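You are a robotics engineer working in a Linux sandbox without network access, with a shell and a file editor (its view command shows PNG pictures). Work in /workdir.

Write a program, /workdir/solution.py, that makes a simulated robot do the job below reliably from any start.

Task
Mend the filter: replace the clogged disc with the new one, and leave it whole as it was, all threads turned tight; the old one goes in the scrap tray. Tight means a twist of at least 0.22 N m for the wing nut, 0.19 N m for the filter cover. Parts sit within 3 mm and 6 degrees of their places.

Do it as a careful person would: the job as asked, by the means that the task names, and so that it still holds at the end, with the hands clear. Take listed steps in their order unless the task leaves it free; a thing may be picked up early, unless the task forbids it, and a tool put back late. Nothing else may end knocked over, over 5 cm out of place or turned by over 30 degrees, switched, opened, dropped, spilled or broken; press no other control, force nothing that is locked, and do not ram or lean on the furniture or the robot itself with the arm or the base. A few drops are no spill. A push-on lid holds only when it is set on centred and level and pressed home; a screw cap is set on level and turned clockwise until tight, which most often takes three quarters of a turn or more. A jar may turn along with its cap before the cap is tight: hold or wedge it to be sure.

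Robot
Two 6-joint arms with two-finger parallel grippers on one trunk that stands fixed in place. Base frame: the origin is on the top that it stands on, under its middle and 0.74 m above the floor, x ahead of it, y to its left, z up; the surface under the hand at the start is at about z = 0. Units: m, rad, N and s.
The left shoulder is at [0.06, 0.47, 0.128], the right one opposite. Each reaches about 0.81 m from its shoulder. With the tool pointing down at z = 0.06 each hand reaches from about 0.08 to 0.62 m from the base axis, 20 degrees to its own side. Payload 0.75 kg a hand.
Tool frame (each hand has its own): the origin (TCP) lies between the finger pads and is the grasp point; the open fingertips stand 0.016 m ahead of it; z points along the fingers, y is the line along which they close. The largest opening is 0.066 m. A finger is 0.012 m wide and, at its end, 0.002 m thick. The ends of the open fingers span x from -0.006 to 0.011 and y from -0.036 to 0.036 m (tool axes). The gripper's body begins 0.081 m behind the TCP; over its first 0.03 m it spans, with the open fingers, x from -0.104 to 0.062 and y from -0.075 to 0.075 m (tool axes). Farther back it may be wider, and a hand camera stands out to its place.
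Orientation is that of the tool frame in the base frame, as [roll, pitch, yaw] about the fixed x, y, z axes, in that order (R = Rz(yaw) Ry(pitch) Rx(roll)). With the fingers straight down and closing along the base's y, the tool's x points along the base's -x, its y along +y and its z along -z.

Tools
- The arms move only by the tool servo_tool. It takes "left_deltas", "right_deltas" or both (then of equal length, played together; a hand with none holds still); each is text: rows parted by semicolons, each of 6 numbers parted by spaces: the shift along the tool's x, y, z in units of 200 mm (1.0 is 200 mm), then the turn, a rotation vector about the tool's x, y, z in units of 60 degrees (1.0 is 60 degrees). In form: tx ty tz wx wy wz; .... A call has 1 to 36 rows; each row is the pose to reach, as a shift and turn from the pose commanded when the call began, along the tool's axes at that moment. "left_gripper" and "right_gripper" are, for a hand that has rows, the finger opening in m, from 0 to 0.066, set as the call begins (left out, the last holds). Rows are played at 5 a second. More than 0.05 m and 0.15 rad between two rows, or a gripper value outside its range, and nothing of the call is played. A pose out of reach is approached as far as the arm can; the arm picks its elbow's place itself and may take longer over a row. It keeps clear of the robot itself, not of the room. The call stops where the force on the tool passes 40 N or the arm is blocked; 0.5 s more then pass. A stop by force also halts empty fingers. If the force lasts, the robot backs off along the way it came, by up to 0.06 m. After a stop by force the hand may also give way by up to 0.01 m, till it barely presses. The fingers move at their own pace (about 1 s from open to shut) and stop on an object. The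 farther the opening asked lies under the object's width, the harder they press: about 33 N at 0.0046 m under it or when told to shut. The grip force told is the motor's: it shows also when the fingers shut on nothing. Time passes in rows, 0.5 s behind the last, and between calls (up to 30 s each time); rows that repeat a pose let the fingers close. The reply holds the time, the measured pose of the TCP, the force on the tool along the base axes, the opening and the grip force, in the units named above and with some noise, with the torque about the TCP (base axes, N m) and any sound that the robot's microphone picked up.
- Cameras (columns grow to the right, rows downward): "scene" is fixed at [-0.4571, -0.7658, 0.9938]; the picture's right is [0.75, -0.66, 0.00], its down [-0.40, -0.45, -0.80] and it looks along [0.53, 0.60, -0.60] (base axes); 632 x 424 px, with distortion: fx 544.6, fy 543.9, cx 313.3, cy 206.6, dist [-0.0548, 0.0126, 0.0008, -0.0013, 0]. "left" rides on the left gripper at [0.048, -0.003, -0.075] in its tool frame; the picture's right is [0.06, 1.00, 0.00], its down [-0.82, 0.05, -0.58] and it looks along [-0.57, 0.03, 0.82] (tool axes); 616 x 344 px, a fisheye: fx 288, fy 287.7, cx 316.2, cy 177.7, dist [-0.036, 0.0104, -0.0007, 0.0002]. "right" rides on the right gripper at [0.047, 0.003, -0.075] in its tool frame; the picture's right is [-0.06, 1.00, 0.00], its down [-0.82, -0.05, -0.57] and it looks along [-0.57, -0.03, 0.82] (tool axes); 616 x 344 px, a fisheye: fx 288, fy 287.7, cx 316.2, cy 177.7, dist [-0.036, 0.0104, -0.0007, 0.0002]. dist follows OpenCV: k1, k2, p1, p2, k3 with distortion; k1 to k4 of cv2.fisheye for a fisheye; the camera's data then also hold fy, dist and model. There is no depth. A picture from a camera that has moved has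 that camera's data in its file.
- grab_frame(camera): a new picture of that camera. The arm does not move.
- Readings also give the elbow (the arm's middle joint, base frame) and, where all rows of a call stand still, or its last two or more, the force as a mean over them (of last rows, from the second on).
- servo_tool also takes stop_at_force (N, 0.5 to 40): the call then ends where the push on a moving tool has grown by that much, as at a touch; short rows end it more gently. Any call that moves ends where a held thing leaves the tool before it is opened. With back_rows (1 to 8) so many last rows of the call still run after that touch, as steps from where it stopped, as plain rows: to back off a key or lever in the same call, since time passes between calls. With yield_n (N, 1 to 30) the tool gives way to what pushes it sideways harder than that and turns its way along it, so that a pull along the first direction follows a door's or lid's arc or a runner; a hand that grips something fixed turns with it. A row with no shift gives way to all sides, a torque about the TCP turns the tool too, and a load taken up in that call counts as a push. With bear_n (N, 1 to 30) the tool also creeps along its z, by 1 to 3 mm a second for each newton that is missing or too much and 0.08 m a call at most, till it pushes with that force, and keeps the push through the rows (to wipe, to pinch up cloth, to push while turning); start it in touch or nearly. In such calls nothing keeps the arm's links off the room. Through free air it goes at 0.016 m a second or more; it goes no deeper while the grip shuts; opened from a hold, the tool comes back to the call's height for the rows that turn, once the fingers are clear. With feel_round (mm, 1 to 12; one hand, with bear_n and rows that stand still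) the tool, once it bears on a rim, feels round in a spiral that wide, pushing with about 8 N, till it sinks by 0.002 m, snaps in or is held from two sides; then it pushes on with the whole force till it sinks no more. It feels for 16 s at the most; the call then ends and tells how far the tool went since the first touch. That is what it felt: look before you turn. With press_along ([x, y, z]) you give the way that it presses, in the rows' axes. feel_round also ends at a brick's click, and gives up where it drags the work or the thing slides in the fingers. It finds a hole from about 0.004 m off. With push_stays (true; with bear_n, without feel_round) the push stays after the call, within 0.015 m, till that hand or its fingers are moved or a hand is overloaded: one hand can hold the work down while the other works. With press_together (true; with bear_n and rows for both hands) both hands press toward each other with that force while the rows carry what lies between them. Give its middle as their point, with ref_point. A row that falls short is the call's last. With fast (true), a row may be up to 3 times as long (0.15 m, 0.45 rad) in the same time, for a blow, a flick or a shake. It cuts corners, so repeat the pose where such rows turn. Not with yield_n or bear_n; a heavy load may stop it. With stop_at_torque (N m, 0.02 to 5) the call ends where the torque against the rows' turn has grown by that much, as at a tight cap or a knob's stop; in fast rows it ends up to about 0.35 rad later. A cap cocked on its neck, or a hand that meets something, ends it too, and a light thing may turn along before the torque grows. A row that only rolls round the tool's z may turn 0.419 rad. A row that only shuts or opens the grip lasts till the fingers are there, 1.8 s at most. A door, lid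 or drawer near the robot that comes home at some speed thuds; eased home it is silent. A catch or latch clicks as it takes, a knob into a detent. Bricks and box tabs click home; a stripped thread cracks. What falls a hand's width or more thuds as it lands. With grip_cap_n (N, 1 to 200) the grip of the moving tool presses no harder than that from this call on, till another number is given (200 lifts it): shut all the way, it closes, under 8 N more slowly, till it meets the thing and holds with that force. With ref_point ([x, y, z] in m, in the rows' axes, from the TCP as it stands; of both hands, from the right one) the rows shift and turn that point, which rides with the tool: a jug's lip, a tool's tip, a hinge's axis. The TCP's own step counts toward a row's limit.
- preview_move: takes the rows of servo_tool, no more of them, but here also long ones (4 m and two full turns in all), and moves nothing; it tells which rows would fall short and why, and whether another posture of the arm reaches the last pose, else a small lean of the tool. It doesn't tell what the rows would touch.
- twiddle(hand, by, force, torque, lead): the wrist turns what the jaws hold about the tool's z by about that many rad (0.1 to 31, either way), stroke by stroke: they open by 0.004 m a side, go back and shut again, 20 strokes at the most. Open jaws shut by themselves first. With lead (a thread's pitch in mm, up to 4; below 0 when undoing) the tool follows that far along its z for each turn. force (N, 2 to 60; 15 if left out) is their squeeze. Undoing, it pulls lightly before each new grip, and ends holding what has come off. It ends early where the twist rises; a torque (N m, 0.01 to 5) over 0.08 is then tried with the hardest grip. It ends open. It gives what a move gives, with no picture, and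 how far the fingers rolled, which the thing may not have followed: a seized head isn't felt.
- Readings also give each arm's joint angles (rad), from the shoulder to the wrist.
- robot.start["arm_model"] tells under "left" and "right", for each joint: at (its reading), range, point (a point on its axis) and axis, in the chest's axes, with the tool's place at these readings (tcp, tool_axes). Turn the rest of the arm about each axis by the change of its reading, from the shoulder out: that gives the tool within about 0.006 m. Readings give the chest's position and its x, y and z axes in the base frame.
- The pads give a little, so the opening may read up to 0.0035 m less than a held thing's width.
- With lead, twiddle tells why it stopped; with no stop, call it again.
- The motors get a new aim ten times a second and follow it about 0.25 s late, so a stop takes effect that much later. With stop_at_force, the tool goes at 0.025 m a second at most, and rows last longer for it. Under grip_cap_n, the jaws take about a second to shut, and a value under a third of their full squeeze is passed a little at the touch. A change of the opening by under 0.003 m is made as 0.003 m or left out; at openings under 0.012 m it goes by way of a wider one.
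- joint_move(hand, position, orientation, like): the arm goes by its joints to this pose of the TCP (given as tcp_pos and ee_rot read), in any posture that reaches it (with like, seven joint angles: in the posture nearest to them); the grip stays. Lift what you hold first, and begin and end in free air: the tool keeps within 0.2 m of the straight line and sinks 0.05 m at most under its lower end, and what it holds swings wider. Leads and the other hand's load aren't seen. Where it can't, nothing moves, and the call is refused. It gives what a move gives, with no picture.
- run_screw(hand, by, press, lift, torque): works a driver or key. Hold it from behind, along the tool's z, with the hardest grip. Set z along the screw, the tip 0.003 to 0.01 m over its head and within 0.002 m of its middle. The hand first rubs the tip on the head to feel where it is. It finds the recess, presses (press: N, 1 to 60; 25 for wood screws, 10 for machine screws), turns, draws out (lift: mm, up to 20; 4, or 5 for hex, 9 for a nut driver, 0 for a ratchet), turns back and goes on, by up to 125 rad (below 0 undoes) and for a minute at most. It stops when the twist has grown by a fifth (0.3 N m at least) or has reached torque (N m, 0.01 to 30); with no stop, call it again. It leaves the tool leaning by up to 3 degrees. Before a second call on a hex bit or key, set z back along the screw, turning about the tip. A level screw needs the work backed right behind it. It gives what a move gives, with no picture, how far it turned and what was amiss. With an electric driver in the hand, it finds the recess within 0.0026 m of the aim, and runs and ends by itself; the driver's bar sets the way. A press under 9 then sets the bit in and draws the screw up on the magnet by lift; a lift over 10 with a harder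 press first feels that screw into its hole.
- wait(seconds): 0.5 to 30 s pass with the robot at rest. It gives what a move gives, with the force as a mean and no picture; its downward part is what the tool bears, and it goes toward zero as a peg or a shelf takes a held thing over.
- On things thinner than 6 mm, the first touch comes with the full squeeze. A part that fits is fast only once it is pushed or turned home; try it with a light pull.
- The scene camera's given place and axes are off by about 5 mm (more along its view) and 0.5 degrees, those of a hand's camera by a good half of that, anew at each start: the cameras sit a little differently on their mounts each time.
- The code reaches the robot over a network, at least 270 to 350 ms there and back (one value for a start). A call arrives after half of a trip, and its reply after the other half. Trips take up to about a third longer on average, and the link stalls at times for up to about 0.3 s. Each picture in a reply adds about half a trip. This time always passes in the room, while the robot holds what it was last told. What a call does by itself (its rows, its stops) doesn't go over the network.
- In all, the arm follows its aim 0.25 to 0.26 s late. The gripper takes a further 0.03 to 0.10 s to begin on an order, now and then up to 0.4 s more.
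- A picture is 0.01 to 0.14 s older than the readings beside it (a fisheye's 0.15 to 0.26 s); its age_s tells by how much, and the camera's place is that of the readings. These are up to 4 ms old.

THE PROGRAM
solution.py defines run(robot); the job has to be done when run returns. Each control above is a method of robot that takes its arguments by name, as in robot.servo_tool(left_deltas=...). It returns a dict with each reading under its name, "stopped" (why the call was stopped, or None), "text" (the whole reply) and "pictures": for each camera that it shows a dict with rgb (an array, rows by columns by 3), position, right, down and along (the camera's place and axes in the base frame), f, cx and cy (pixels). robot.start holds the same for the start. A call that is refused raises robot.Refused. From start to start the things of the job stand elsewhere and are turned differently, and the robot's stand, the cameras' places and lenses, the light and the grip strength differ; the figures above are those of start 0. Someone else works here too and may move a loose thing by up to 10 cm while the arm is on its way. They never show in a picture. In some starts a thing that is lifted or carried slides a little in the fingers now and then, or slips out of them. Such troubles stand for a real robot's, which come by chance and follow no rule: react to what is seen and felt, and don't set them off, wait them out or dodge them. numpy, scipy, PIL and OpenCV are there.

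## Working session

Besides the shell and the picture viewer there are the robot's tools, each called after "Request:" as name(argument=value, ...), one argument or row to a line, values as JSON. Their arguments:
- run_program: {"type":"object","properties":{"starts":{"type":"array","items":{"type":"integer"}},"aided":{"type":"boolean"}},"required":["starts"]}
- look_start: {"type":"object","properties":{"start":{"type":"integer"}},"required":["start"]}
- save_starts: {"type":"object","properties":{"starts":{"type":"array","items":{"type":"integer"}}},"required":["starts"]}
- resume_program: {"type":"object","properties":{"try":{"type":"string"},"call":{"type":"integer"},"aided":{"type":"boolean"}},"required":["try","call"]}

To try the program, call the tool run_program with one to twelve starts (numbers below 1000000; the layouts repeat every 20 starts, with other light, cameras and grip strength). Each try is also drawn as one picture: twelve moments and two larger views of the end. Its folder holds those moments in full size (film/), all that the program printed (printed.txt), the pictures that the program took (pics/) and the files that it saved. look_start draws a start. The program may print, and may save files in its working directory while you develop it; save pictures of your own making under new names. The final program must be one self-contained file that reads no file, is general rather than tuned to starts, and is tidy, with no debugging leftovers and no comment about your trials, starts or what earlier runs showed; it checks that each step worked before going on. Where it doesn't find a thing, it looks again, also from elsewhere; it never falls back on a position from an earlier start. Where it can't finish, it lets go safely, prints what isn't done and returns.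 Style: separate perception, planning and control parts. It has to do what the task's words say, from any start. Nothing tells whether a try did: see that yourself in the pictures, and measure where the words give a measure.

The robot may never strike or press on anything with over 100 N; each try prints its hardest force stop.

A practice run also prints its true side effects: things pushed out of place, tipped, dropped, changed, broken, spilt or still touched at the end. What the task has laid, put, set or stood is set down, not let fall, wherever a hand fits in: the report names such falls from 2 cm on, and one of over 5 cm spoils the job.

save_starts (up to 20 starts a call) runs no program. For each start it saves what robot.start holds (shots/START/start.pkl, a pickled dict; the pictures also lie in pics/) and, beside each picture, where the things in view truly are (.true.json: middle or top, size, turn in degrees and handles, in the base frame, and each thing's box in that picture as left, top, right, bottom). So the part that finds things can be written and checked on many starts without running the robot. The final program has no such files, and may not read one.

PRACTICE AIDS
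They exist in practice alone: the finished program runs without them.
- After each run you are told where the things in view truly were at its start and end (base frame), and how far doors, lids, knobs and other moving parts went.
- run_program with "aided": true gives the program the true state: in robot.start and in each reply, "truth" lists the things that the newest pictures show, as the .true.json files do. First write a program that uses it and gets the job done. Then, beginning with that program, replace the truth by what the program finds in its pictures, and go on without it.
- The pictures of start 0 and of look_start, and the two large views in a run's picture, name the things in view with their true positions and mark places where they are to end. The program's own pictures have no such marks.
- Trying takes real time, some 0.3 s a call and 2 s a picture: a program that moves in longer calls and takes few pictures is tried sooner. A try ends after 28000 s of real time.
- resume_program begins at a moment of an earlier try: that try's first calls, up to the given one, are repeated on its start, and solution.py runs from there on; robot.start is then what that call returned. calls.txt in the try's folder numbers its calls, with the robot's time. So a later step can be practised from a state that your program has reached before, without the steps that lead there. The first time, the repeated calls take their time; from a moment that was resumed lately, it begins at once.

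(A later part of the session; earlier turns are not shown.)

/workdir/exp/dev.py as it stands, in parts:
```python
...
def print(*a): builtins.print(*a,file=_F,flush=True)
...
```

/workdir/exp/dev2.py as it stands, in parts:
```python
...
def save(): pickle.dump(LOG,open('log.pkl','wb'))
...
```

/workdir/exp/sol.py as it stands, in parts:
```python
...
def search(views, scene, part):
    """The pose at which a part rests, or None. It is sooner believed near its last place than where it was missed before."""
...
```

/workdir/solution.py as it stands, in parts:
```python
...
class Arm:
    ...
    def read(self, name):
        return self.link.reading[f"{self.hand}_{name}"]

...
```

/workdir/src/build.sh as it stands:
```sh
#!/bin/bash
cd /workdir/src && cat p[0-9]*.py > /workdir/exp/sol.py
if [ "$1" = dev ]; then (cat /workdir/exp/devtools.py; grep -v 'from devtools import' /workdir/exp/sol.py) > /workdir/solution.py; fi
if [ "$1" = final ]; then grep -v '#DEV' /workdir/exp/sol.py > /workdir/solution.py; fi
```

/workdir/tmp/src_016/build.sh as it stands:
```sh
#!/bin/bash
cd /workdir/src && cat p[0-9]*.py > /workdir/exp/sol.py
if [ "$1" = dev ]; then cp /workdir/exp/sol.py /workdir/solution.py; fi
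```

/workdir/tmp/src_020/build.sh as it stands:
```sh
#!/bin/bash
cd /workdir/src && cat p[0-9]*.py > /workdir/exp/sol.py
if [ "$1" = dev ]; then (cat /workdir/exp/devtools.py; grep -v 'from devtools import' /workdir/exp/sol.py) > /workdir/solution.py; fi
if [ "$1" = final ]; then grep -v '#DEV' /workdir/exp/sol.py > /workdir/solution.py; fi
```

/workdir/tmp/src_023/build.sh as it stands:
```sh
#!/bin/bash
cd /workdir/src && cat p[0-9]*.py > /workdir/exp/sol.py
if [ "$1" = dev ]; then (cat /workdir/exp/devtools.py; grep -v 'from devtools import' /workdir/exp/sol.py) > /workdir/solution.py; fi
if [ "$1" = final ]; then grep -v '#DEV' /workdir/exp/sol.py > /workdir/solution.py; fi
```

```bash
cd /workdir/runs; sed -n '/STEP put_on_nut/,/STEP put_on_cover/p' 025_start71/trace.txt | grep -v "^  #\|^seized" | cut -c1-150; for s in 69 70 71 72 73 74 75 76 77 79; do echo -n "$s: "; awk '/^STEP put_on_cover/{printf "nut %s %s | ",t,a} /^tighten/{t=$2;a=$3} END{print "cover",t,a}' 025_start$s/trace.txt; done; python3 - <<'EOF'
import glob,re
for f in sorted(glob.glob('/workdir/runs/025_*/trace.txt')):
    out=[];cur=None;tot=0;mx=0
    for l in open(f):
        if (m:=re.search(r'F=\[(.*?),(.*?),(.*?)\]',l)): mx=max(mx,round(sum(float(x)**2 for x in m.groups())**.5))
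        if l.startswith('STEP'):
            cur=[l.split(' call')[0][5:],0,0,0] if 'put_on' in l else None
            if cur: out.append(cur)
        elif cur and l.startswith('lower'):
            v=[float(x) for x in re.findall(r'-?\d+\.?\d*',l)]
            cur[1]+=v[5]>=5
        elif cur and (m:=re.search(r'F=\[(.*?),(.*?),',l)): cur[2]=max(cur[2],round((float(m[1])**2+float(m[2])**2)**.5))
        elif cur and l.startswith(('stroke',)): cur[3]+=int(l.split()[1])
    print(f.split('/')[-2],' '.join(f'{c[1]}/{c[2]}N' for c in out),'turn',[c[3] for c in out[-2:]],'max',mx)
EOF
```

```text
STEP put_on_nut wing nut call 479 real 1379 MB 296
plan wing nut 0.06 left [ 0.  -0.4  0. ]
fit wing nut [225.1 225.5   0. ] [-0.2 -0.1 -0.2] 34 0.99 
held wing nut [-1.6  0.5  0.2  0.  -0.2  0. ] [96.8 96.8 97.9 95.8]
lower [244.9  47.4 157. ] [ 0.3  0.8 -0.3]
stroke -239 [244.9  47.4 155.2] 0.02 0.0409
pull 0.005 4.5 3.0
stroke 145 [244.9  47.4 155.7] -0.06 0.0146
TROUBLE the wing nut slipped out of the fingers
fit wing nut [393.  67.   0.] [ 0.5 -3.1  0. ] 98 0.34 
fit wing nut [409. -43.   0.] [ 8.5 -0.7  0.3] 135 0.46 
fit wing nut [371. 193.   0.] [ 4.8  0.6 -0. ] 96 0.32 
fit wing nut [311. -65.   0.] [-1.6  4.7 -0. ] 100 0.23 
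fit wing nut [245.7  47.1 148. ] [-0.3  0.6  6.3] 131 0.95 
fit wing nut [245.7  47.1 156. ] [-0.3  0.7 -1.5] 131 0.94 
fit wing nut [245.7  47.1 163. ] [-0.3  0.7 -8.4] 131 0.94 
fit wing nut [245.4  47.7 154.3] [-0.4  0.4 -0.1] 131 0.99 
stroke -198 [245.1  48.1 153.6] 0.04 0.0409
stroke -180 [245.1  48.1 153. ] 0.05 0.0409
stroke -180 [245.1  48.1 152.4] 0.05 0.0409
stroke -180 [245.1  48.1 151.7] 0.11 0.0409
stroke -180 [245.1  48.1 151.1] 0.04 0.0409
stroke -180 [245.1  48.1 150.5] 0.05 0.0409
stroke -180 [245.1  48.1 149.9] 0.09 0.0409
stroke -180 [245.1  48.1 149.2] 0.06 0.0409
stroke -180 [245.1  48.1 148.6] 0.05 0.0409
stroke -180 [245.1  48.1 148. ] 0.08 0.0409
stroke -180 [245.1  48.1 147.4] 0.07 0.0409
stroke -173 [245.1  48.1 147. ] -0.14 0.0409
tighten 0.23 -0.1
tighten 0.43 -0.5
fit wing nut [245.1  48.1 148. ] [ 0.6 -0.6 -0. ] 122 0.97 
STEP put_on_cover filter cover call 577 real 1764 MB 296
69: nut 0.51 0.0 | cover 0.39 -7.3
70: nut 0.53 -0.6 | cover 0.39 -14.0
71: nut 0.43 -0.5 | cover 0.4 -12.1
72: nut 0.59 -0.2 | cover 0.37 -10.9
73: nut 0.54 -0.2 | cover 0.38 -6.8
74: nut 0.55 -0.1 | cover 0.39 -12.2
75: nut 0.6 -0.2 | cover 0.38 -12.2
76: nut 0.57 -0.1 | cover 0.37 -4.2
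77: nut 0.5 0.0 | cover 0.38 -10.2
79: nut 0.43 -0.0 | cover 0.37 -11.2
025_start69 0/15N 0/5N 0/4N 0/9N 0/8N 0/5N 0/13N 0/14N turn [-2208, -1069] max 22
025_start70 0/15N 0/10N 0/10N 0/9N 0/10N 0/10N 0/20N 0/18N turn [-2189, -1063] max 23
025_start71 0/11N 0/10N 0/10N 1/10N 0/10N 0/11N 0/16N 0/15N turn [-2265, -1061] max 18
025_start72 0/9N 0/10N 0/10N 0/10N 0/3N 0/9N 0/14N 4/14N turn [-2191, -1062] max 21
025_start73 0/13N 0/8N 0/12N 0/10N 0/11N 0/3N 0/16N 2/15N turn [-2188, -1064] max 21
025_start74 0/11N 0/10N 0/9N 0/10N 0/9N 0/4N 1/15N 2/15N turn [-2193, -1060] max 23
025_start75 0/9N 0/10N 0/10N 0/10N 0/6N 0/5N 0/14N 0/14N turn [-2206, -1061] max 21
025_start76 0/11N 0/10N 0/11N 0/11N 0/9N 0/5N 0/14N 0/14N turn [-2189, -1071] max 23
025_start77 0/6N 0/10N 1/9N 0/9N 0/8N 0/3N 0/13N 0/13N turn [-2190, -1065] max 20
025_start79 0/12N 0/11N 0/8N 0/12N 0/10N 0/11N 0/19N 0/17N turn [-2193, -1060] max 22
```

```bash
cd /workdir; cp -r src tmp/src_025; src/build.sh final; grep -nE "DEV|note\(|record|keep_views|checkpoint|devtools|open\(|pickle|sys\.|/workdir" solution.py; grep -n "#" solution.py | grep -v "# ---" | cut -c1-120; python3 -c "import ast;ast.parse(open('solution.py').read())"; head -36 solution.py; tail -42 solution.py; md5sum solution.py
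```

```text
38:# Geometry: poses, arm kinematics, cameras
246:# Perception: colours
314:# Perception: calibration of the arms against the grain of the bench
498:# The things of the job
619:# Perception: finding shapes in pictures
764:# Perception: the things on the bench
921:# Planning: room, grasps, places and routes
1167:# Control: one arm
1236:    # -- readings
1284:    # -- poses
1307:    # -- motion
1422:# Control: handling the parts
1446:    # -- moving about
1495:    # -- taking
1566:    # -- putting
1660:    # -- threads
1764:# The job
1791:    # -- looking
1849:    # -- taking apart
1932:    # -- putting together
1978:    # -- the order of things
"""Mends a disc filter: swaps the clogged disc for the new one, and screws the filter together again.

The hand cameras first survey the bench, which also calibrates both arms. Cover, wing nut, pressure ring and the
sound discs are then taken off and parked, the clogged disc is set in the scrap tray, and all goes back on in reverse
order with the new disc in its stead. Every grasp and every placing is checked in a picture, and every thread by its
twist. After a trouble the part is looked for and the step is repeated.

Lengths are in m, angles in rad, forces in N and twists in N m. Poses are 4 x 4 matrices in the base frame.
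"""

import copy
from functools import cached_property
from itertools import product

import cv2
import numpy as np
from scipy import ndimage, spatial
from scipy.spatial.transform import Rotation

BENCH_X, BENCH_Y = (-0.16, 0.60), (-0.55, 0.62)
BOARD_TOP = 0.01
OPEN, PAD_DEPTH, HOVER = 0.066, 0.0115, 0.04
TURNS = np.radians([0, 25, -25, 50, -50, 75, -75, 100, -100])
ANY_TURN, ANY_TILT = np.radians(range(-165, 180, 15)), (0.35, 0.15, 0.0, 0.55, 0.7, -0.25, -0.5, -0.7)
WRIST_FRICTION, FIRM_PULL = 0.08, 13.0
WOOD_TINT = np.log([1.31, 1.40])
CAMERA_SEAT = np.array([0.048, 0.0, -0.075])
FINGERTIPS = np.array([[0.0086, -0.0328, 0.016], [0.0086, 0.0336, 0.016]])
FINGER_SHADOW = np.array([[0.0095, -0.0005, 0.017], [-0.005, -0.0005, 0.017], [0.0095, 0.003, 0.017], [0.018, 0.024, -0.03],
                          [0.024, 0.075, -0.05], [0.0, 0.09, -0.07], [-0.025, 0.001, -0.08]])


class Trouble(Exception):
    """A step that did not work out."""


    def mend(self):
        self.do(self.get_bearings)
        self.do(self.take_off_cover, self.cover)
        self.do(self.take_off_nut, self.nut)
        self.do(self.take_off, self.ring)
        for layer in reversed(range(LAYERS)):
            self.do(self.identify, layer)
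            if self.discs[-1].colour == "dull":
                break
            self.do(self.take_off, self.discs[-1])
        else:
            raise Trouble("none of the discs looks clogged")
        *sound, clogged = self.discs
        self.do(self.scrap, clogged)
        self.new.seat = clogged.seat
        for part in [self.new, *sound[::-1], self.ring]:
            self.do(self.put_on, part)
        self.do(self.put_on_nut, self.nut)
        self.do(self.put_on_cover, self.cover)

    def withdraw(self):
        """Sets down whatever is still held, if need be right where it is, and takes both hands away."""
        try:
            self.do(self.empty_hands)
        except Trouble:
            for hand in self.hands:
                hand.let_go()
        self.do(self.use, None)

    def undone(self):
        left = [f"the {part.name} is not in its place" for part in self.scene.parts or [self.new] if not part.done]
        return left + ["the clogged disc is still in the filter"] * all(disc.colour != "dull" for disc in self.discs)


def run(robot):
    job = Job(robot)
    for stage in (job.mend, job.withdraw):
        try:
            stage()
        except Trouble as trouble:
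            print(f"Stopped: {trouble}.")
    print("Not done: " + "; ".join(job.undone()) + "." if job.undone() else "The filter is mended.")
42548ef380b130f3b5dbc5e650bc1827  solution.py
```

Request:
run_program(
  starts=[100,103,104,105,106,107,108,116,118,119],
)

```text
start 100: the program ran to its end; ended at 1286 s after 633 calls; force stops 0; side effects: none; picture: runs/026_start100/film.png
truly, at the start (base frame, m): disc middle [0.1, -0.039, 0.007], turned 150.0 degrees; yellow disc middle [0.29, 0.0, 0.087], turned -90.0 degrees; blue disc middle [0.29, 0.0, 0.101], turned -90.0 degrees; yellow disc middle [0.29, 0.0, 0.115], turned -90.0 degrees; blue disc middle [0.29, 0.0, 0.129], turned -90.0 degrees; pressure ring middle [0.29, 0.0, 0.142], turned -90.0 degrees; wing nut middle [0.29, 0.0, 0.158], turned -90.0 degrees; filter cover middle [0.29, 0.0, 0.124], turned -90.0 degrees; clogged disc middle [0.29, 0.0, 0.073], turned -90.0 degrees; scrap tray top [0.316, -0.2, 0.004], turned -78.0 degrees; scrap tray middle [0.316, -0.2, 0.013], turned -78.0 degrees; leaflet middle [0.561, -0.079, 0.133], turned -95.0 degrees; thumb nut middle [0.245, 0.65, 0.009], turned -90.0 degrees; drilled log middle [0.325, 0.695, 0.036], turned -90.0 degrees; drilled log middle [0.405, 0.695, 0.036], turned -90.0 degrees; thumb nut middle [0.245, 0.71, 0.009], turned -90.0 degrees
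truly, at the end (base frame, m): disc middle [0.29, -0.001, 0.073], turned -131.0 degrees; yellow disc middle [0.29, 0.0, 0.087], turned -89.0 degrees; blue disc middle [0.29, 0.0, 0.101], turned -89.0 degrees; yellow disc middle [0.29, 0.0, 0.115], turned -89.0 degrees; blue disc middle [0.29, 0.0, 0.129], turned -90.0 degrees; pressure ring middle [0.29, -0.001, 0.142], turned -81.0 degrees; wing nut middle [0.29, 0.0, 0.158], turned -93.0 degrees; filter cover middle [0.29, 0.0, 0.124], turned 25.0 degrees; clogged disc middle [0.319, -0.2, 0.011], turned -132.0 degrees; scrap tray top [0.316, -0.2, 0.004], turned -78.0 degrees; scrap tray middle [0.316, -0.2, 0.013], turned -78.0 degrees; thumb nut middle [0.245, 0.65, 0.009], turned -90.0 degrees
The filter is mended.

start 103: the program ran to its end; ended at 1281 s after 619 calls; force stops 0; side effects: none; picture: runs/026_start103/film.png
truly, at the start (base frame, m): disc middle [0.216, -0.162, 0.007], turned 117.0 degrees; yellow disc middle [0.29, 0.0, 0.087], turned -90.0 degrees; blue disc middle [0.29, 0.0, 0.101], turned -90.0 degrees; yellow disc middle [0.29, 0.0, 0.115], turned -90.0 degrees; blue disc middle [0.29, 0.0, 0.129], turned -90.0 degrees; pressure ring middle [0.29, 0.0, 0.142], turned -90.0 degrees; wing nut middle [0.29, 0.0, 0.158], turned -90.0 degrees; filter cover middle [0.29, 0.0, 0.124], turned -90.0 degrees; clogged disc middle [0.29, 0.0, 0.073], turned -90.0 degrees; scrap tray top [0.36, -0.27, 0.004], turned -90.0 degrees; scrap tray middle [0.36, -0.27, 0.013], turned -90.0 degrees; thumb nut middle [0.245, 0.65, 0.009], turned -90.0 degrees; drilled log middle [0.325, 0.695, 0.036], turned -90.0 degrees; drilled log middle [0.405, 0.695, 0.036], turned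 -90.0 degrees; leaflet middle [0.589, -0.104, 0.133], turned -99.0 degrees; thumb nut middle [0.245, 0.71, 0.009], turned -90.0 degrees
truly, at the end (base frame, m): disc middle [0.29, 0.0, 0.073], turned 115.0 degrees; yellow disc middle [0.291, 0.0, 0.087], turned -80.0 degrees; blue disc middle [0.29, -0.001, 0.101], turned -78.0 degrees; yellow disc middle [0.29, -0.001, 0.115], turned -82.0 degrees; blue disc middle [0.29, -0.001, 0.129], turned -102.0 degrees; pressure ring middle [0.289, 0.0, 0.142], turned -102.0 degrees; wing nut middle [0.29, 0.0, 0.158], turned -106.0 degrees; filter cover middle [0.29, 0.0, 0.124], turned 0.0 degrees; clogged disc middle [0.36, -0.273, 0.011], turned -146.0 degrees; scrap tray top [0.36, -0.27, 0.004], turned -90.0 degrees; scrap tray middle [0.36, -0.27, 0.013], turned -90.0 degrees; thumb nut middle [0.245, 0.65, 0.009], turned -90.0 degrees
Trouble: the blue disc is not where it should be.
The filter is mended.

start 104: the program ran to its end; ended at 1213 s after 583 calls; force stops 0; side effects: none; picture: runs/026_start104/film.png
truly, at the start (base frame, m): disc middle [0.23, -0.07, 0.007], turned 99.0 degrees; yellow disc middle [0.14, 0.05, 0.087], turned -90.0 degrees; blue disc middle [0.14, 0.05, 0.101], turned -90.0 degrees; yellow disc middle [0.14, 0.05, 0.115], turned -90.0 degrees; blue disc middle [0.14, 0.05, 0.129], turned -90.0 degrees; pressure ring middle [0.14, 0.05, 0.142], turned -90.0 degrees; wing nut middle [0.14, 0.05, 0.158], turned -90.0 degrees; filter cover middle [0.14, 0.05, 0.124], turned -90.0 degrees; clogged disc middle [0.14, 0.05, 0.073], turned -90.0 degrees; scrap tray top [0.21, -0.22, 0.004], turned -90.0 degrees; scrap tray middle [0.21, -0.22, 0.013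], turned -90.0 degrees; drilled log middle [0.255, 0.745, 0.036], turned -90.0 degrees; leaflet middle [0.422, 0.13, 0.133], turned -103.0 degrees; drilled log middle [0.175, 0.745, 0.036], turned -90.0 degrees; thumb nut middle [0.095, 0.7, 0.009], turned -90.0 degrees
truly, at the end (base frame, m): disc middle [0.14, 0.049, 0.073], turned 83.0 degrees; yellow disc middle [0.14, 0.049, 0.087], turned -88.0 degrees; blue disc middle [0.14, 0.049, 0.101], turned -92.0 degrees; yellow disc middle [0.14, 0.049, 0.115], turned -85.0 degrees; blue disc middle [0.14, 0.05, 0.129], turned -90.0 degrees; pressure ring middle [0.141, 0.05, 0.142], turned -87.0 degrees; wing nut middle [0.14, 0.05, 0.158], turned 72.0 degrees; filter cover middle [0.14, 0.05, 0.124], turned 27.0 degrees; clogged disc middle [0.211, -0.222, 0.011], turned -160.0 degrees; scrap tray top [0.21, -0.22, 0.004], turned -90.0 degrees; scrap tray middle [0.21, -0.22, 0.013], turned -90.0 degrees; leaflet middle [0.422, 0.13, 0.133], turned -103.0 degrees
The filter is mended.

start 105: the program ran to its end; ended at 1226 s after 624 calls; force stops 0; side effects: none; picture: runs/026_start105/film.png
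truly, at the start (base frame, m): disc middle [0.331, -0.064, 0.007], turned 113.0 degrees; yellow disc middle [0.24, 0.0, 0.087], turned -90.0 degrees; blue disc middle [0.24, 0.0, 0.101], turned -90.0 degrees; yellow disc middle [0.24, 0.0, 0.115], turned -90.0 degrees; blue disc middle [0.24, 0.0, 0.129], turned -90.0 degrees; pressure ring middle [0.24, 0.0, 0.142], turned -90.0 degrees; wing nut middle [0.24, 0.0, 0.158], turned -90.0 degrees; filter cover middle [0.24, 0.0, 0.124], turned -90.0 degrees; clogged disc middle [0.24, 0.0, 0.073], turned -90.0 degrees; scrap tray top [0.214, -0.192, 0.004], turned 10.0 degrees; leaflet middle [0.478, -0.108, 0.133], turned -91.0 degrees; scrap tray middle [0.214, -0.192, 0.013], turned 10.0 degrees
truly, at the end (base frame, m): disc middle [0.241, 0.0, 0.073], turned 142.0 degrees; yellow disc middle [0.24, -0.001, 0.087], turned -87.0 degrees; blue disc middle [0.241, 0.0, 0.101], turned -89.0 degrees; yellow disc middle [0.241, 0.0, 0.115], turned -84.0 degrees; blue disc middle [0.24, -0.001, 0.129], turned -105.0 degrees; pressure ring middle [0.241, 0.0, 0.142], turned -94.0 degrees; wing nut middle [0.24, 0.0, 0.158], turned -96.0 degrees; filter cover middle [0.24, 0.0, 0.124], turned 29.0 degrees; clogged disc middle [0.214, -0.193, 0.011], turned -112.0 degrees; scrap tray top [0.214, -0.192, 0.004], turned 9.0 degrees; scrap tray middle [0.214, -0.192, 0.013], turned 9.0 degrees; leaflet middle [0.478, -0.108, 0.133], turned -91.0 degrees; thumb nut middle [0.195, 0.65, 0.009], turned -90.0 degrees
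The filter is mended.

start 106: the program ran to its end; ended at 1320 s after 650 calls; force stops 0; side effects: none; picture: runs/026_start106/film.png
truly, at the start (base frame, m): disc middle [0.129, -0.241, 0.007], turned 97.0 degrees; yellow disc middle [0.29, 0.0, 0.087], turned -90.0 degrees; blue disc middle [0.29, 0.0, 0.101], turned -90.0 degrees; yellow disc middle [0.29, 0.0, 0.115], turned -90.0 degrees; blue disc middle [0.29, 0.0, 0.129], turned -90.0 degrees; pressure ring middle [0.29, 0.0, 0.142], turned -90.0 degrees; wing nut middle [0.29, 0.0, 0.158], turned -90.0 degrees; filter cover middle [0.29, 0.0, 0.124], turned -90.0 degrees; clogged disc middle [0.29, 0.0, 0.073], turned -90.0 degrees; scrap tray top [0.36, -0.27, 0.004], turned -90.0 degrees; scrap tray middle [0.36, -0.27, 0.013], turned -90.0 degrees; thumb nut middle [0.245, 0.65, 0.009], turned -90.0 degrees; drilled log middle [0.325, 0.695, 0.036], turned -90.0 degrees; drilled log middle [0.405, 0.695, 0.036], turned -90.0 degrees; thumb nut middle [0.245, 0.71, 0.009], turned -90.0 degrees; thick bamboo tube middle [0.29, 0.777, 0.041], turned -90.0 degrees
truly, at the end (base frame, m): disc middle [0.29, -0.001, 0.073], turned 134.0 degrees; yellow disc middle [0.29, 0.0, 0.087], turned -90.0 degrees; blue disc middle [0.291, -0.001, 0.101], turned -79.0 degrees; yellow disc middle [0.29, 0.0, 0.115], turned -90.0 degrees; blue disc middle [0.29, 0.0, 0.129], turned -81.0 degrees; pressure ring middle [0.29, -0.001, 0.142], turned -89.0 degrees; wing nut middle [0.29, 0.0, 0.158], turned -94.0 degrees; filter cover middle [0.29, 0.0, 0.124], turned 24.0 degrees; clogged disc middle [0.359, -0.274, 0.011], turned -146.0 degrees; scrap tray top [0.36, -0.27,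 0.004], turned -90.0 degrees; scrap tray middle [0.36, -0.27, 0.013], turned -90.0 degrees; thumb nut middle [0.245, 0.65, 0.009], turned -90.0 degrees
The filter is mended.

start 107: the program ran to its end; ended at 1252 s after 615 calls; force stops 0; side effects: none; picture: runs/026_start107/film.png
truly, at the start (base frame, m): disc middle [0.067, 0.111, 0.007], turned 65.0 degrees; yellow disc middle [0.19, 0.05, 0.087], turned -90.0 degrees; blue disc middle [0.19, 0.05, 0.101], turned -90.0 degrees; yellow disc middle [0.19, 0.05, 0.115], turned -90.0 degrees; blue disc middle [0.19, 0.05, 0.129], turned -90.0 degrees; pressure ring middle [0.19, 0.05, 0.142], turned -90.0 degrees; wing nut middle [0.19, 0.05, 0.158], turned -90.0 degrees; filter cover middle [0.19, 0.05, 0.124], turned -90.0 degrees; clogged disc middle [0.19, 0.05, 0.073], turned -90.0 degrees; scrap tray top [0.26, -0.22, 0.004], turned -90.0 degrees; leaflet middle [0.392, 0.121, 0.133], turned -92.0 degrees; scrap tray middle [0.26, -0.22, 0.013], turned -90.0 degrees
truly, at the end (base frame, m): disc middle [0.19, 0.049, 0.073], turned 81.0 degrees; yellow disc middle [0.19, 0.05, 0.087], turned -90.0 degrees; blue disc middle [0.191, 0.05, 0.101], turned -85.0 degrees; yellow disc middle [0.19, 0.05, 0.115], turned -93.0 degrees; blue disc middle [0.19, 0.049, 0.129], turned -93.0 degrees; pressure ring middle [0.19, 0.05, 0.142], turned -55.0 degrees; wing nut middle [0.19, 0.05, 0.158], turned -101.0 degrees; filter cover middle [0.19, 0.05, 0.124], turned 26.0 degrees; clogged disc middle [0.259, -0.222, 0.011], turned -164.0 degrees; scrap tray top [0.26, -0.22, 0.004], turned -90.0 degrees; scrap tray middle [0.26, -0.22, 0.013], turned -90.0 degrees; leaflet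 middle [0.392, 0.121, 0.133], turned -92.0 degrees
The filter is mended.

start 108: the program ran to its end; ended at 1214 s after 613 calls; force stops 0; side effects: none; picture: runs/026_start108/film.png
truly, at the start (base frame, m): disc middle [0.13, -0.249, 0.007], turned 29.0 degrees; yellow disc middle [0.19, 0.0, 0.087], turned -90.0 degrees; blue disc middle [0.19, 0.0, 0.101], turned -90.0 degrees; yellow disc middle [0.19, 0.0, 0.115], turned -90.0 degrees; blue disc middle [0.19, 0.0, 0.129], turned -90.0 degrees; pressure ring middle [0.19, 0.0, 0.142], turned -90.0 degrees; wing nut middle [0.19, 0.0, 0.158], turned -90.0 degrees; filter cover middle [0.19, 0.0, 0.124], turned -90.0 degrees; clogged disc middle [0.19, 0.0, 0.073], turned -90.0 degrees; scrap tray top [0.26, -0.27, 0.004], turned -90.0 degrees; drilled log middle [0.305, 0.695, 0.036], turned -90.0 degrees; drilled log middle [0.225, 0.695, 0.036], turned -90.0 degrees; scrap tray middle [0.26, -0.27, 0.013], turned -90.0 degrees; thumb nut middle [0.145, 0.65, 0.009], turned -90.0 degrees; thick bamboo tube middle [0.232, 0.777, 0.041], turned -90.0 degrees; thumb nut middle [0.145, 0.71, 0.009], turned -90.0 degrees
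truly, at the end (base frame, m): disc middle [0.19, -0.001, 0.073], turned 77.0 degrees; yellow disc middle [0.19, -0.001, 0.087], turned -89.0 degrees; blue disc middle [0.19, -0.001, 0.101], turned -88.0 degrees; yellow disc middle [0.19, -0.001, 0.115], turned -91.0 degrees; blue disc middle [0.191, 0.0, 0.129], turned -95.0 degrees; pressure ring middle [0.19, -0.001, 0.142], turned 4.0 degrees; wing nut middle [0.19, 0.0, 0.158], turned -100.0 degrees; filter cover middle [0.19, 0.0, 0.124], turned 28.0 degrees; clogged disc middle [0.26, -0.272, 0.011], turned 128.0 degrees; scrap tray top [0.26, -0.27, 0.004], turned -90.0 degrees; scrap tray middle [0.26, -0.27, 0.013], turned -90.0 degrees; leaflet middle [0.429, 0.084, 0.133], turned -103.0 degrees
The filter is mended.

start 116: the program ran to its end; ended at 1220 s after 587 calls; force stops 0; side effects: none; picture: runs/026_start116/film.png
truly, at the start (base frame, m): disc middle [0.171, -0.097, 0.007], turned 76.0 degrees; yellow disc middle [0.19, 0.05, 0.087], turned -90.0 degrees; blue disc middle [0.19, 0.05, 0.101], turned -90.0 degrees; yellow disc middle [0.19, 0.05, 0.115], turned -90.0 degrees; blue disc middle [0.19, 0.05, 0.129], turned -90.0 degrees; pressure ring middle [0.19, 0.05, 0.142], turned -90.0 degrees; wing nut middle [0.19, 0.05, 0.158], turned -90.0 degrees; filter cover middle [0.19, 0.05, 0.124], turned -90.0 degrees; clogged disc middle [0.19, 0.05, 0.073], turned -90.0 degrees; scrap tray top [0.26, -0.22, 0.004], turned -90.0 degrees; leaflet middle [0.453, 0.108, 0.133], turned -107.0 degrees; scrap tray middle [0.26, -0.22, 0.013], turned -90.0 degrees
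truly, at the end (base frame, m): disc middle [0.191, 0.049, 0.073], turned 97.0 degrees; yellow disc middle [0.19, 0.049, 0.087], turned -89.0 degrees; blue disc middle [0.19, 0.049, 0.101], turned -86.0 degrees; yellow disc middle [0.19, 0.049, 0.115], turned -34.0 degrees; blue disc middle [0.19, 0.049, 0.129], turned -106.0 degrees; pressure ring middle [0.19, 0.049, 0.142], turned -81.0 degrees; wing nut middle [0.19, 0.05, 0.158], turned -116.0 degrees; filter cover middle [0.19, 0.05, 0.124], turned 27.0 degrees; clogged disc middle [0.258, -0.22, 0.011], turned -179.0 degrees; scrap tray top [0.26, -0.22, 0.004], turned -90.0 degrees; scrap tray middle [0.26, -0.22, 0.013], turned -90.0 degrees; leaflet middle [0.453, 0.108, 0.133], turned -107.0 degrees
The filter is mended.

start 118: the program ran to its end; ended at 1310 s after 634 calls; force stops 0; side effects: none; picture: runs/026_start118/film.png
truly, at the start (base frame, m): disc middle [0.107, -0.157, 0.007], turned -16.0 degrees; yellow disc middle [0.19, 0.0, 0.087], turned -90.0 degrees; blue disc middle [0.19, 0.0, 0.101], turned -90.0 degrees; yellow disc middle [0.19, 0.0, 0.115], turned -90.0 degrees; blue disc middle [0.19, 0.0, 0.129], turned -90.0 degrees; pressure ring middle [0.19, 0.0, 0.142], turned -90.0 degrees; wing nut middle [0.19, 0.0, 0.158], turned -90.0 degrees; filter cover middle [0.19, 0.0, 0.124], turned -90.0 degrees; clogged disc middle [0.19, 0.0, 0.073], turned -90.0 degrees; scrap tray top [0.26, -0.27, 0.004], turned -90.0 degrees; scrap tray middle [0.26, -0.27, 0.013], turned -90.0 degrees; drilled log middle [0.305, 0.695, 0.036], turned -90.0 degrees; drilled log middle [0.225, 0.695, 0.036], turned -90.0 degrees; thumb nut middle [0.145, 0.65, 0.009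], turned -90.0 degrees; thick bamboo tube middle [0.232, 0.777, 0.041], turned -90.0 degrees; thumb nut middle [0.145, 0.71, 0.009], turned -90.0 degrees
truly, at the end (base frame, m): disc middle [0.19, 0.0, 0.073], turned -21.0 degrees; yellow disc middle [0.19, 0.0, 0.087], turned -86.0 degrees; blue disc middle [0.19, 0.0, 0.101], turned 66.0 degrees; yellow disc middle [0.19, 0.0, 0.115], turned -92.0 degrees; blue disc middle [0.19, -0.001, 0.129], turned -91.0 degrees; pressure ring middle [0.19, 0.001, 0.142], turned -94.0 degrees; wing nut middle [0.19, 0.0, 0.158], turned -114.0 degrees; filter cover middle [0.19, 0.0, 0.124], turned 35.0 degrees; clogged disc middle [0.261, -0.272, 0.011], turned -169.0 degrees; scrap tray top [0.26, -0.27, 0.004], turned -90.0 degrees; scrap tray middle [0.26, -0.27, 0.013], turned -90.0 degrees; leaflet middle [0.414, 0.096, 0.133], turned -78.0 degrees; thumb nut middle [0.145, 0.65, 0.009], turned -90.0 degrees; drilled log middle [0.225, 0.695, 0.036], turned -90.0 degrees
Trouble: the blue disc is not where it should be.
The filter is mended.

start 119: the program ran to its end; ended at 1243 s after 606 calls; force stops 0; side effects: none; picture: runs/026_start119/film.png
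truly, at the start (base frame, m): disc middle [0.141, -0.137, 0.007], turned -115.0 degrees; yellow disc middle [0.29, 0.05, 0.087], turned -90.0 degrees; blue disc middle [0.29, 0.05, 0.101], turned -90.0 degrees; yellow disc middle [0.29, 0.05, 0.115], turned -90.0 degrees; blue disc middle [0.29, 0.05, 0.129], turned -90.0 degrees; pressure ring middle [0.29, 0.05, 0.142], turned -90.0 degrees; wing nut middle [0.29, 0.05, 0.158], turned -90.0 degrees; filter cover middle [0.29, 0.05, 0.124], turned -90.0 degrees; clogged disc middle [0.29, 0.05, 0.073], turned -90.0 degrees; scrap tray top [0.36, -0.22, 0.004], turned -90.0 degrees; scrap tray middle [0.36, -0.22, 0.013], turned -90.0 degrees; thumb nut middle [0.245, 0.7, 0.009], turned -90.0 degrees; drilled log middle [0.325, 0.745, 0.036], turned -90.0 degrees; drilled log middle [0.405, 0.745, 0.036], turned -90.0 degrees; thumb nut middle [0.245, 0.76, 0.009], turned -90.0 degrees; leaflet middle [0.52, 0.101, 0.133], turned -76.0 degrees
truly, at the end (base frame, m): disc middle [0.29, 0.05, 0.073], turned -98.0 degrees; yellow disc middle [0.29, 0.049, 0.087], turned -79.0 degrees; blue disc middle [0.29, 0.05, 0.101], turned 169.0 degrees; yellow disc middle [0.29, 0.05, 0.115], turned -91.0 degrees; blue disc middle [0.29, 0.05, 0.129], turned -91.0 degrees; pressure ring middle [0.29, 0.05, 0.142], turned -95.0 degrees; filter cover middle [0.29, 0.05, 0.124], turned 22.0 degrees; clogged disc middle [0.359, -0.222, 0.011], turned -172.0 degrees; scrap tray top [0.36, -0.22, 0.004], turned -90.0 degrees; scrap tray middle [0.36, -0.22, 0.013], turned -90.0 degrees; leaflet middle [0.52, 0.101, 0.133], turned -76.0 degrees
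Trouble: the blue disc is not where it should be.
The filter is mended.
```

```bash
cd /workdir && md5sum solution.py && wc -l solution.py && ls runs | grep '^026' && ls runs/026_start119 runs/026_start119/pics | tail -40 && cat runs/026_start119/printed.txt && grep -nE "open\(|pickle|truth|imread|np\.load|DEV" solution.py
```

```text
42548ef380b130f3b5dbc5e650bc1827  solution.py
2042 solution.py
026_start100
026_start103
026_start104
026_start105
026_start106
026_start107
026_start108
026_start116
026_start118
026_start119
420_left.json
420_left.png
432_left.json
432_left.png
435_left.json
435_left.png
442_left.json
442_left.png
453_left.json
453_left.png
456_left.json
456_left.png
463_left.json
463_left.png
472_left.json
472_left.png
475_left.json
475_left.png
481_left.json
481_left.png
489_left.json
489_left.png
493_left.json
493_left.png
499_left.json
499_left.png
512_left.json
512_left.png
588_left.json
588_left.png
592_left.json
592_left.png
598_left.json
598_left.png
612_left.json
612_left.png
615_left.json
615_left.png
659_left.json
659_left.png
Trouble: the blue disc is not where it should be.
The filter is mended.
```

View /workdir/runs/026_start119/film.png

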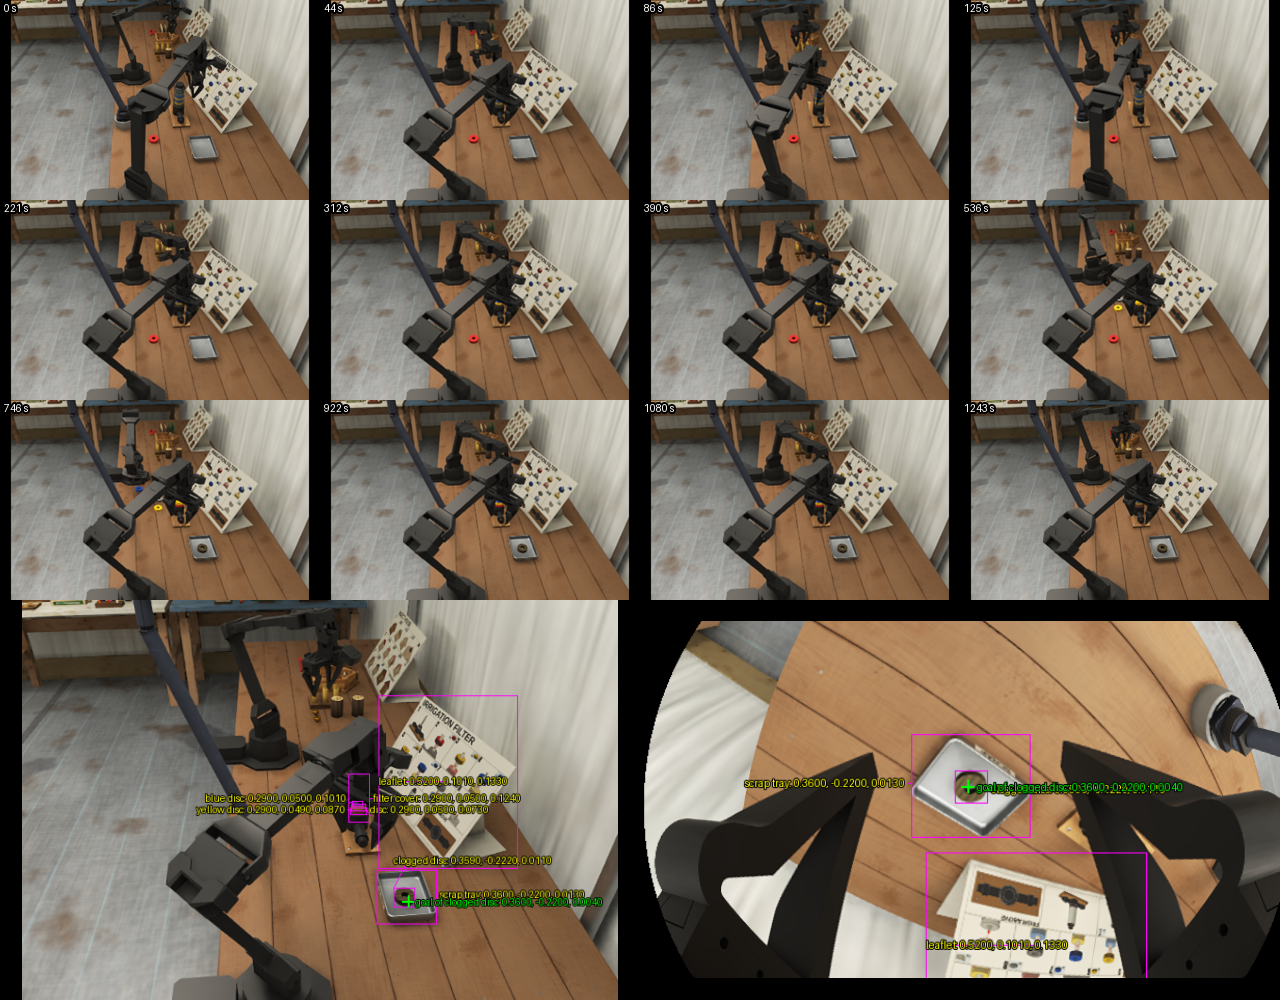

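```bash
cd /workdir && python3 -c "
from PIL import Image
ns=['493','499','512','588','612','659']
ims=[Image.open(f'runs/026_start119/pics/{n}_left.png').convert('RGB') for n in ns]
w,h=ims[0].size
o=Image.new('RGB',(2*w,3*h))
for i,m in enumerate(ims): o.paste(m,((i%2)*w,(i//2)*h))
o.save('tmp/end119_sheet.png')
"; tail -25 runs/026_start119/calls.txt | cut -c1-200
```

```text
582 1198.4 s servo_tool
583 1199.6 s servo_tool
584 1203.5 s servo_tool
585 1204.7 s servo_tool
586 1206.6 s servo_tool
587 1214.2 s servo_tool
588 1216.0 s wait
589 1217.4 s servo_tool
590 1218.8 s servo_tool
591 1220.2 s servo_tool
592 1221.6 s servo_tool
593 1223.1 s servo_tool
594 1224.5 s servo_tool
595 1225.9 s servo_tool
596 1227.3 s servo_tool
597 1228.8 s servo_tool
598 1229.8 s servo_tool
599 1231.5 s servo_tool
600 1232.7 s servo_tool
601 1234.1 s servo_tool
602 1236.1 s servo_tool
603 1237.5 s wait
604 1237.8 s grab_frame
605 1239.1 s joint_move
606 1243.2 s servo_tool
```

View /workdir/tmp/end119_sheet.png

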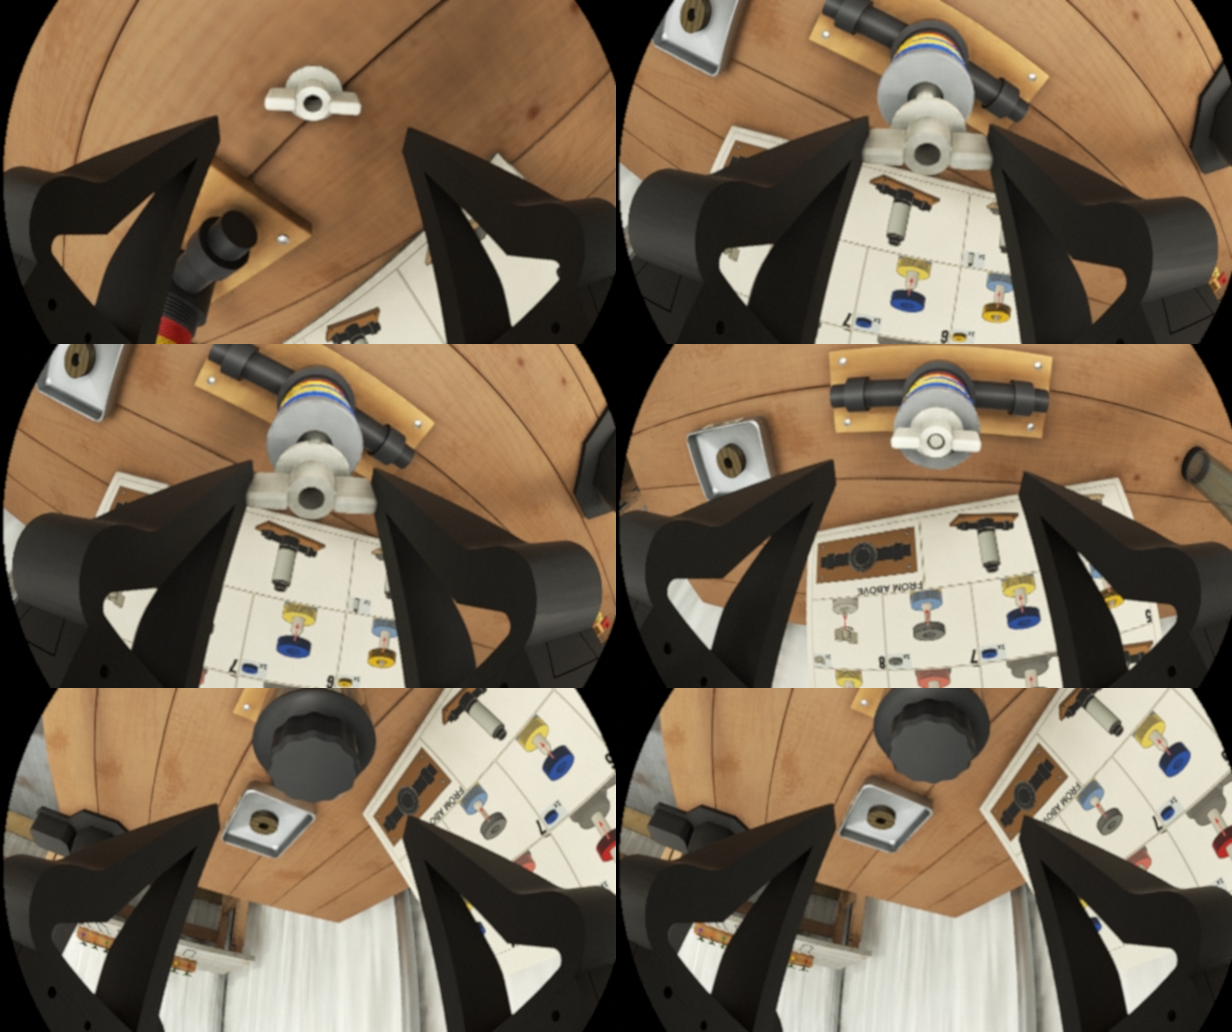

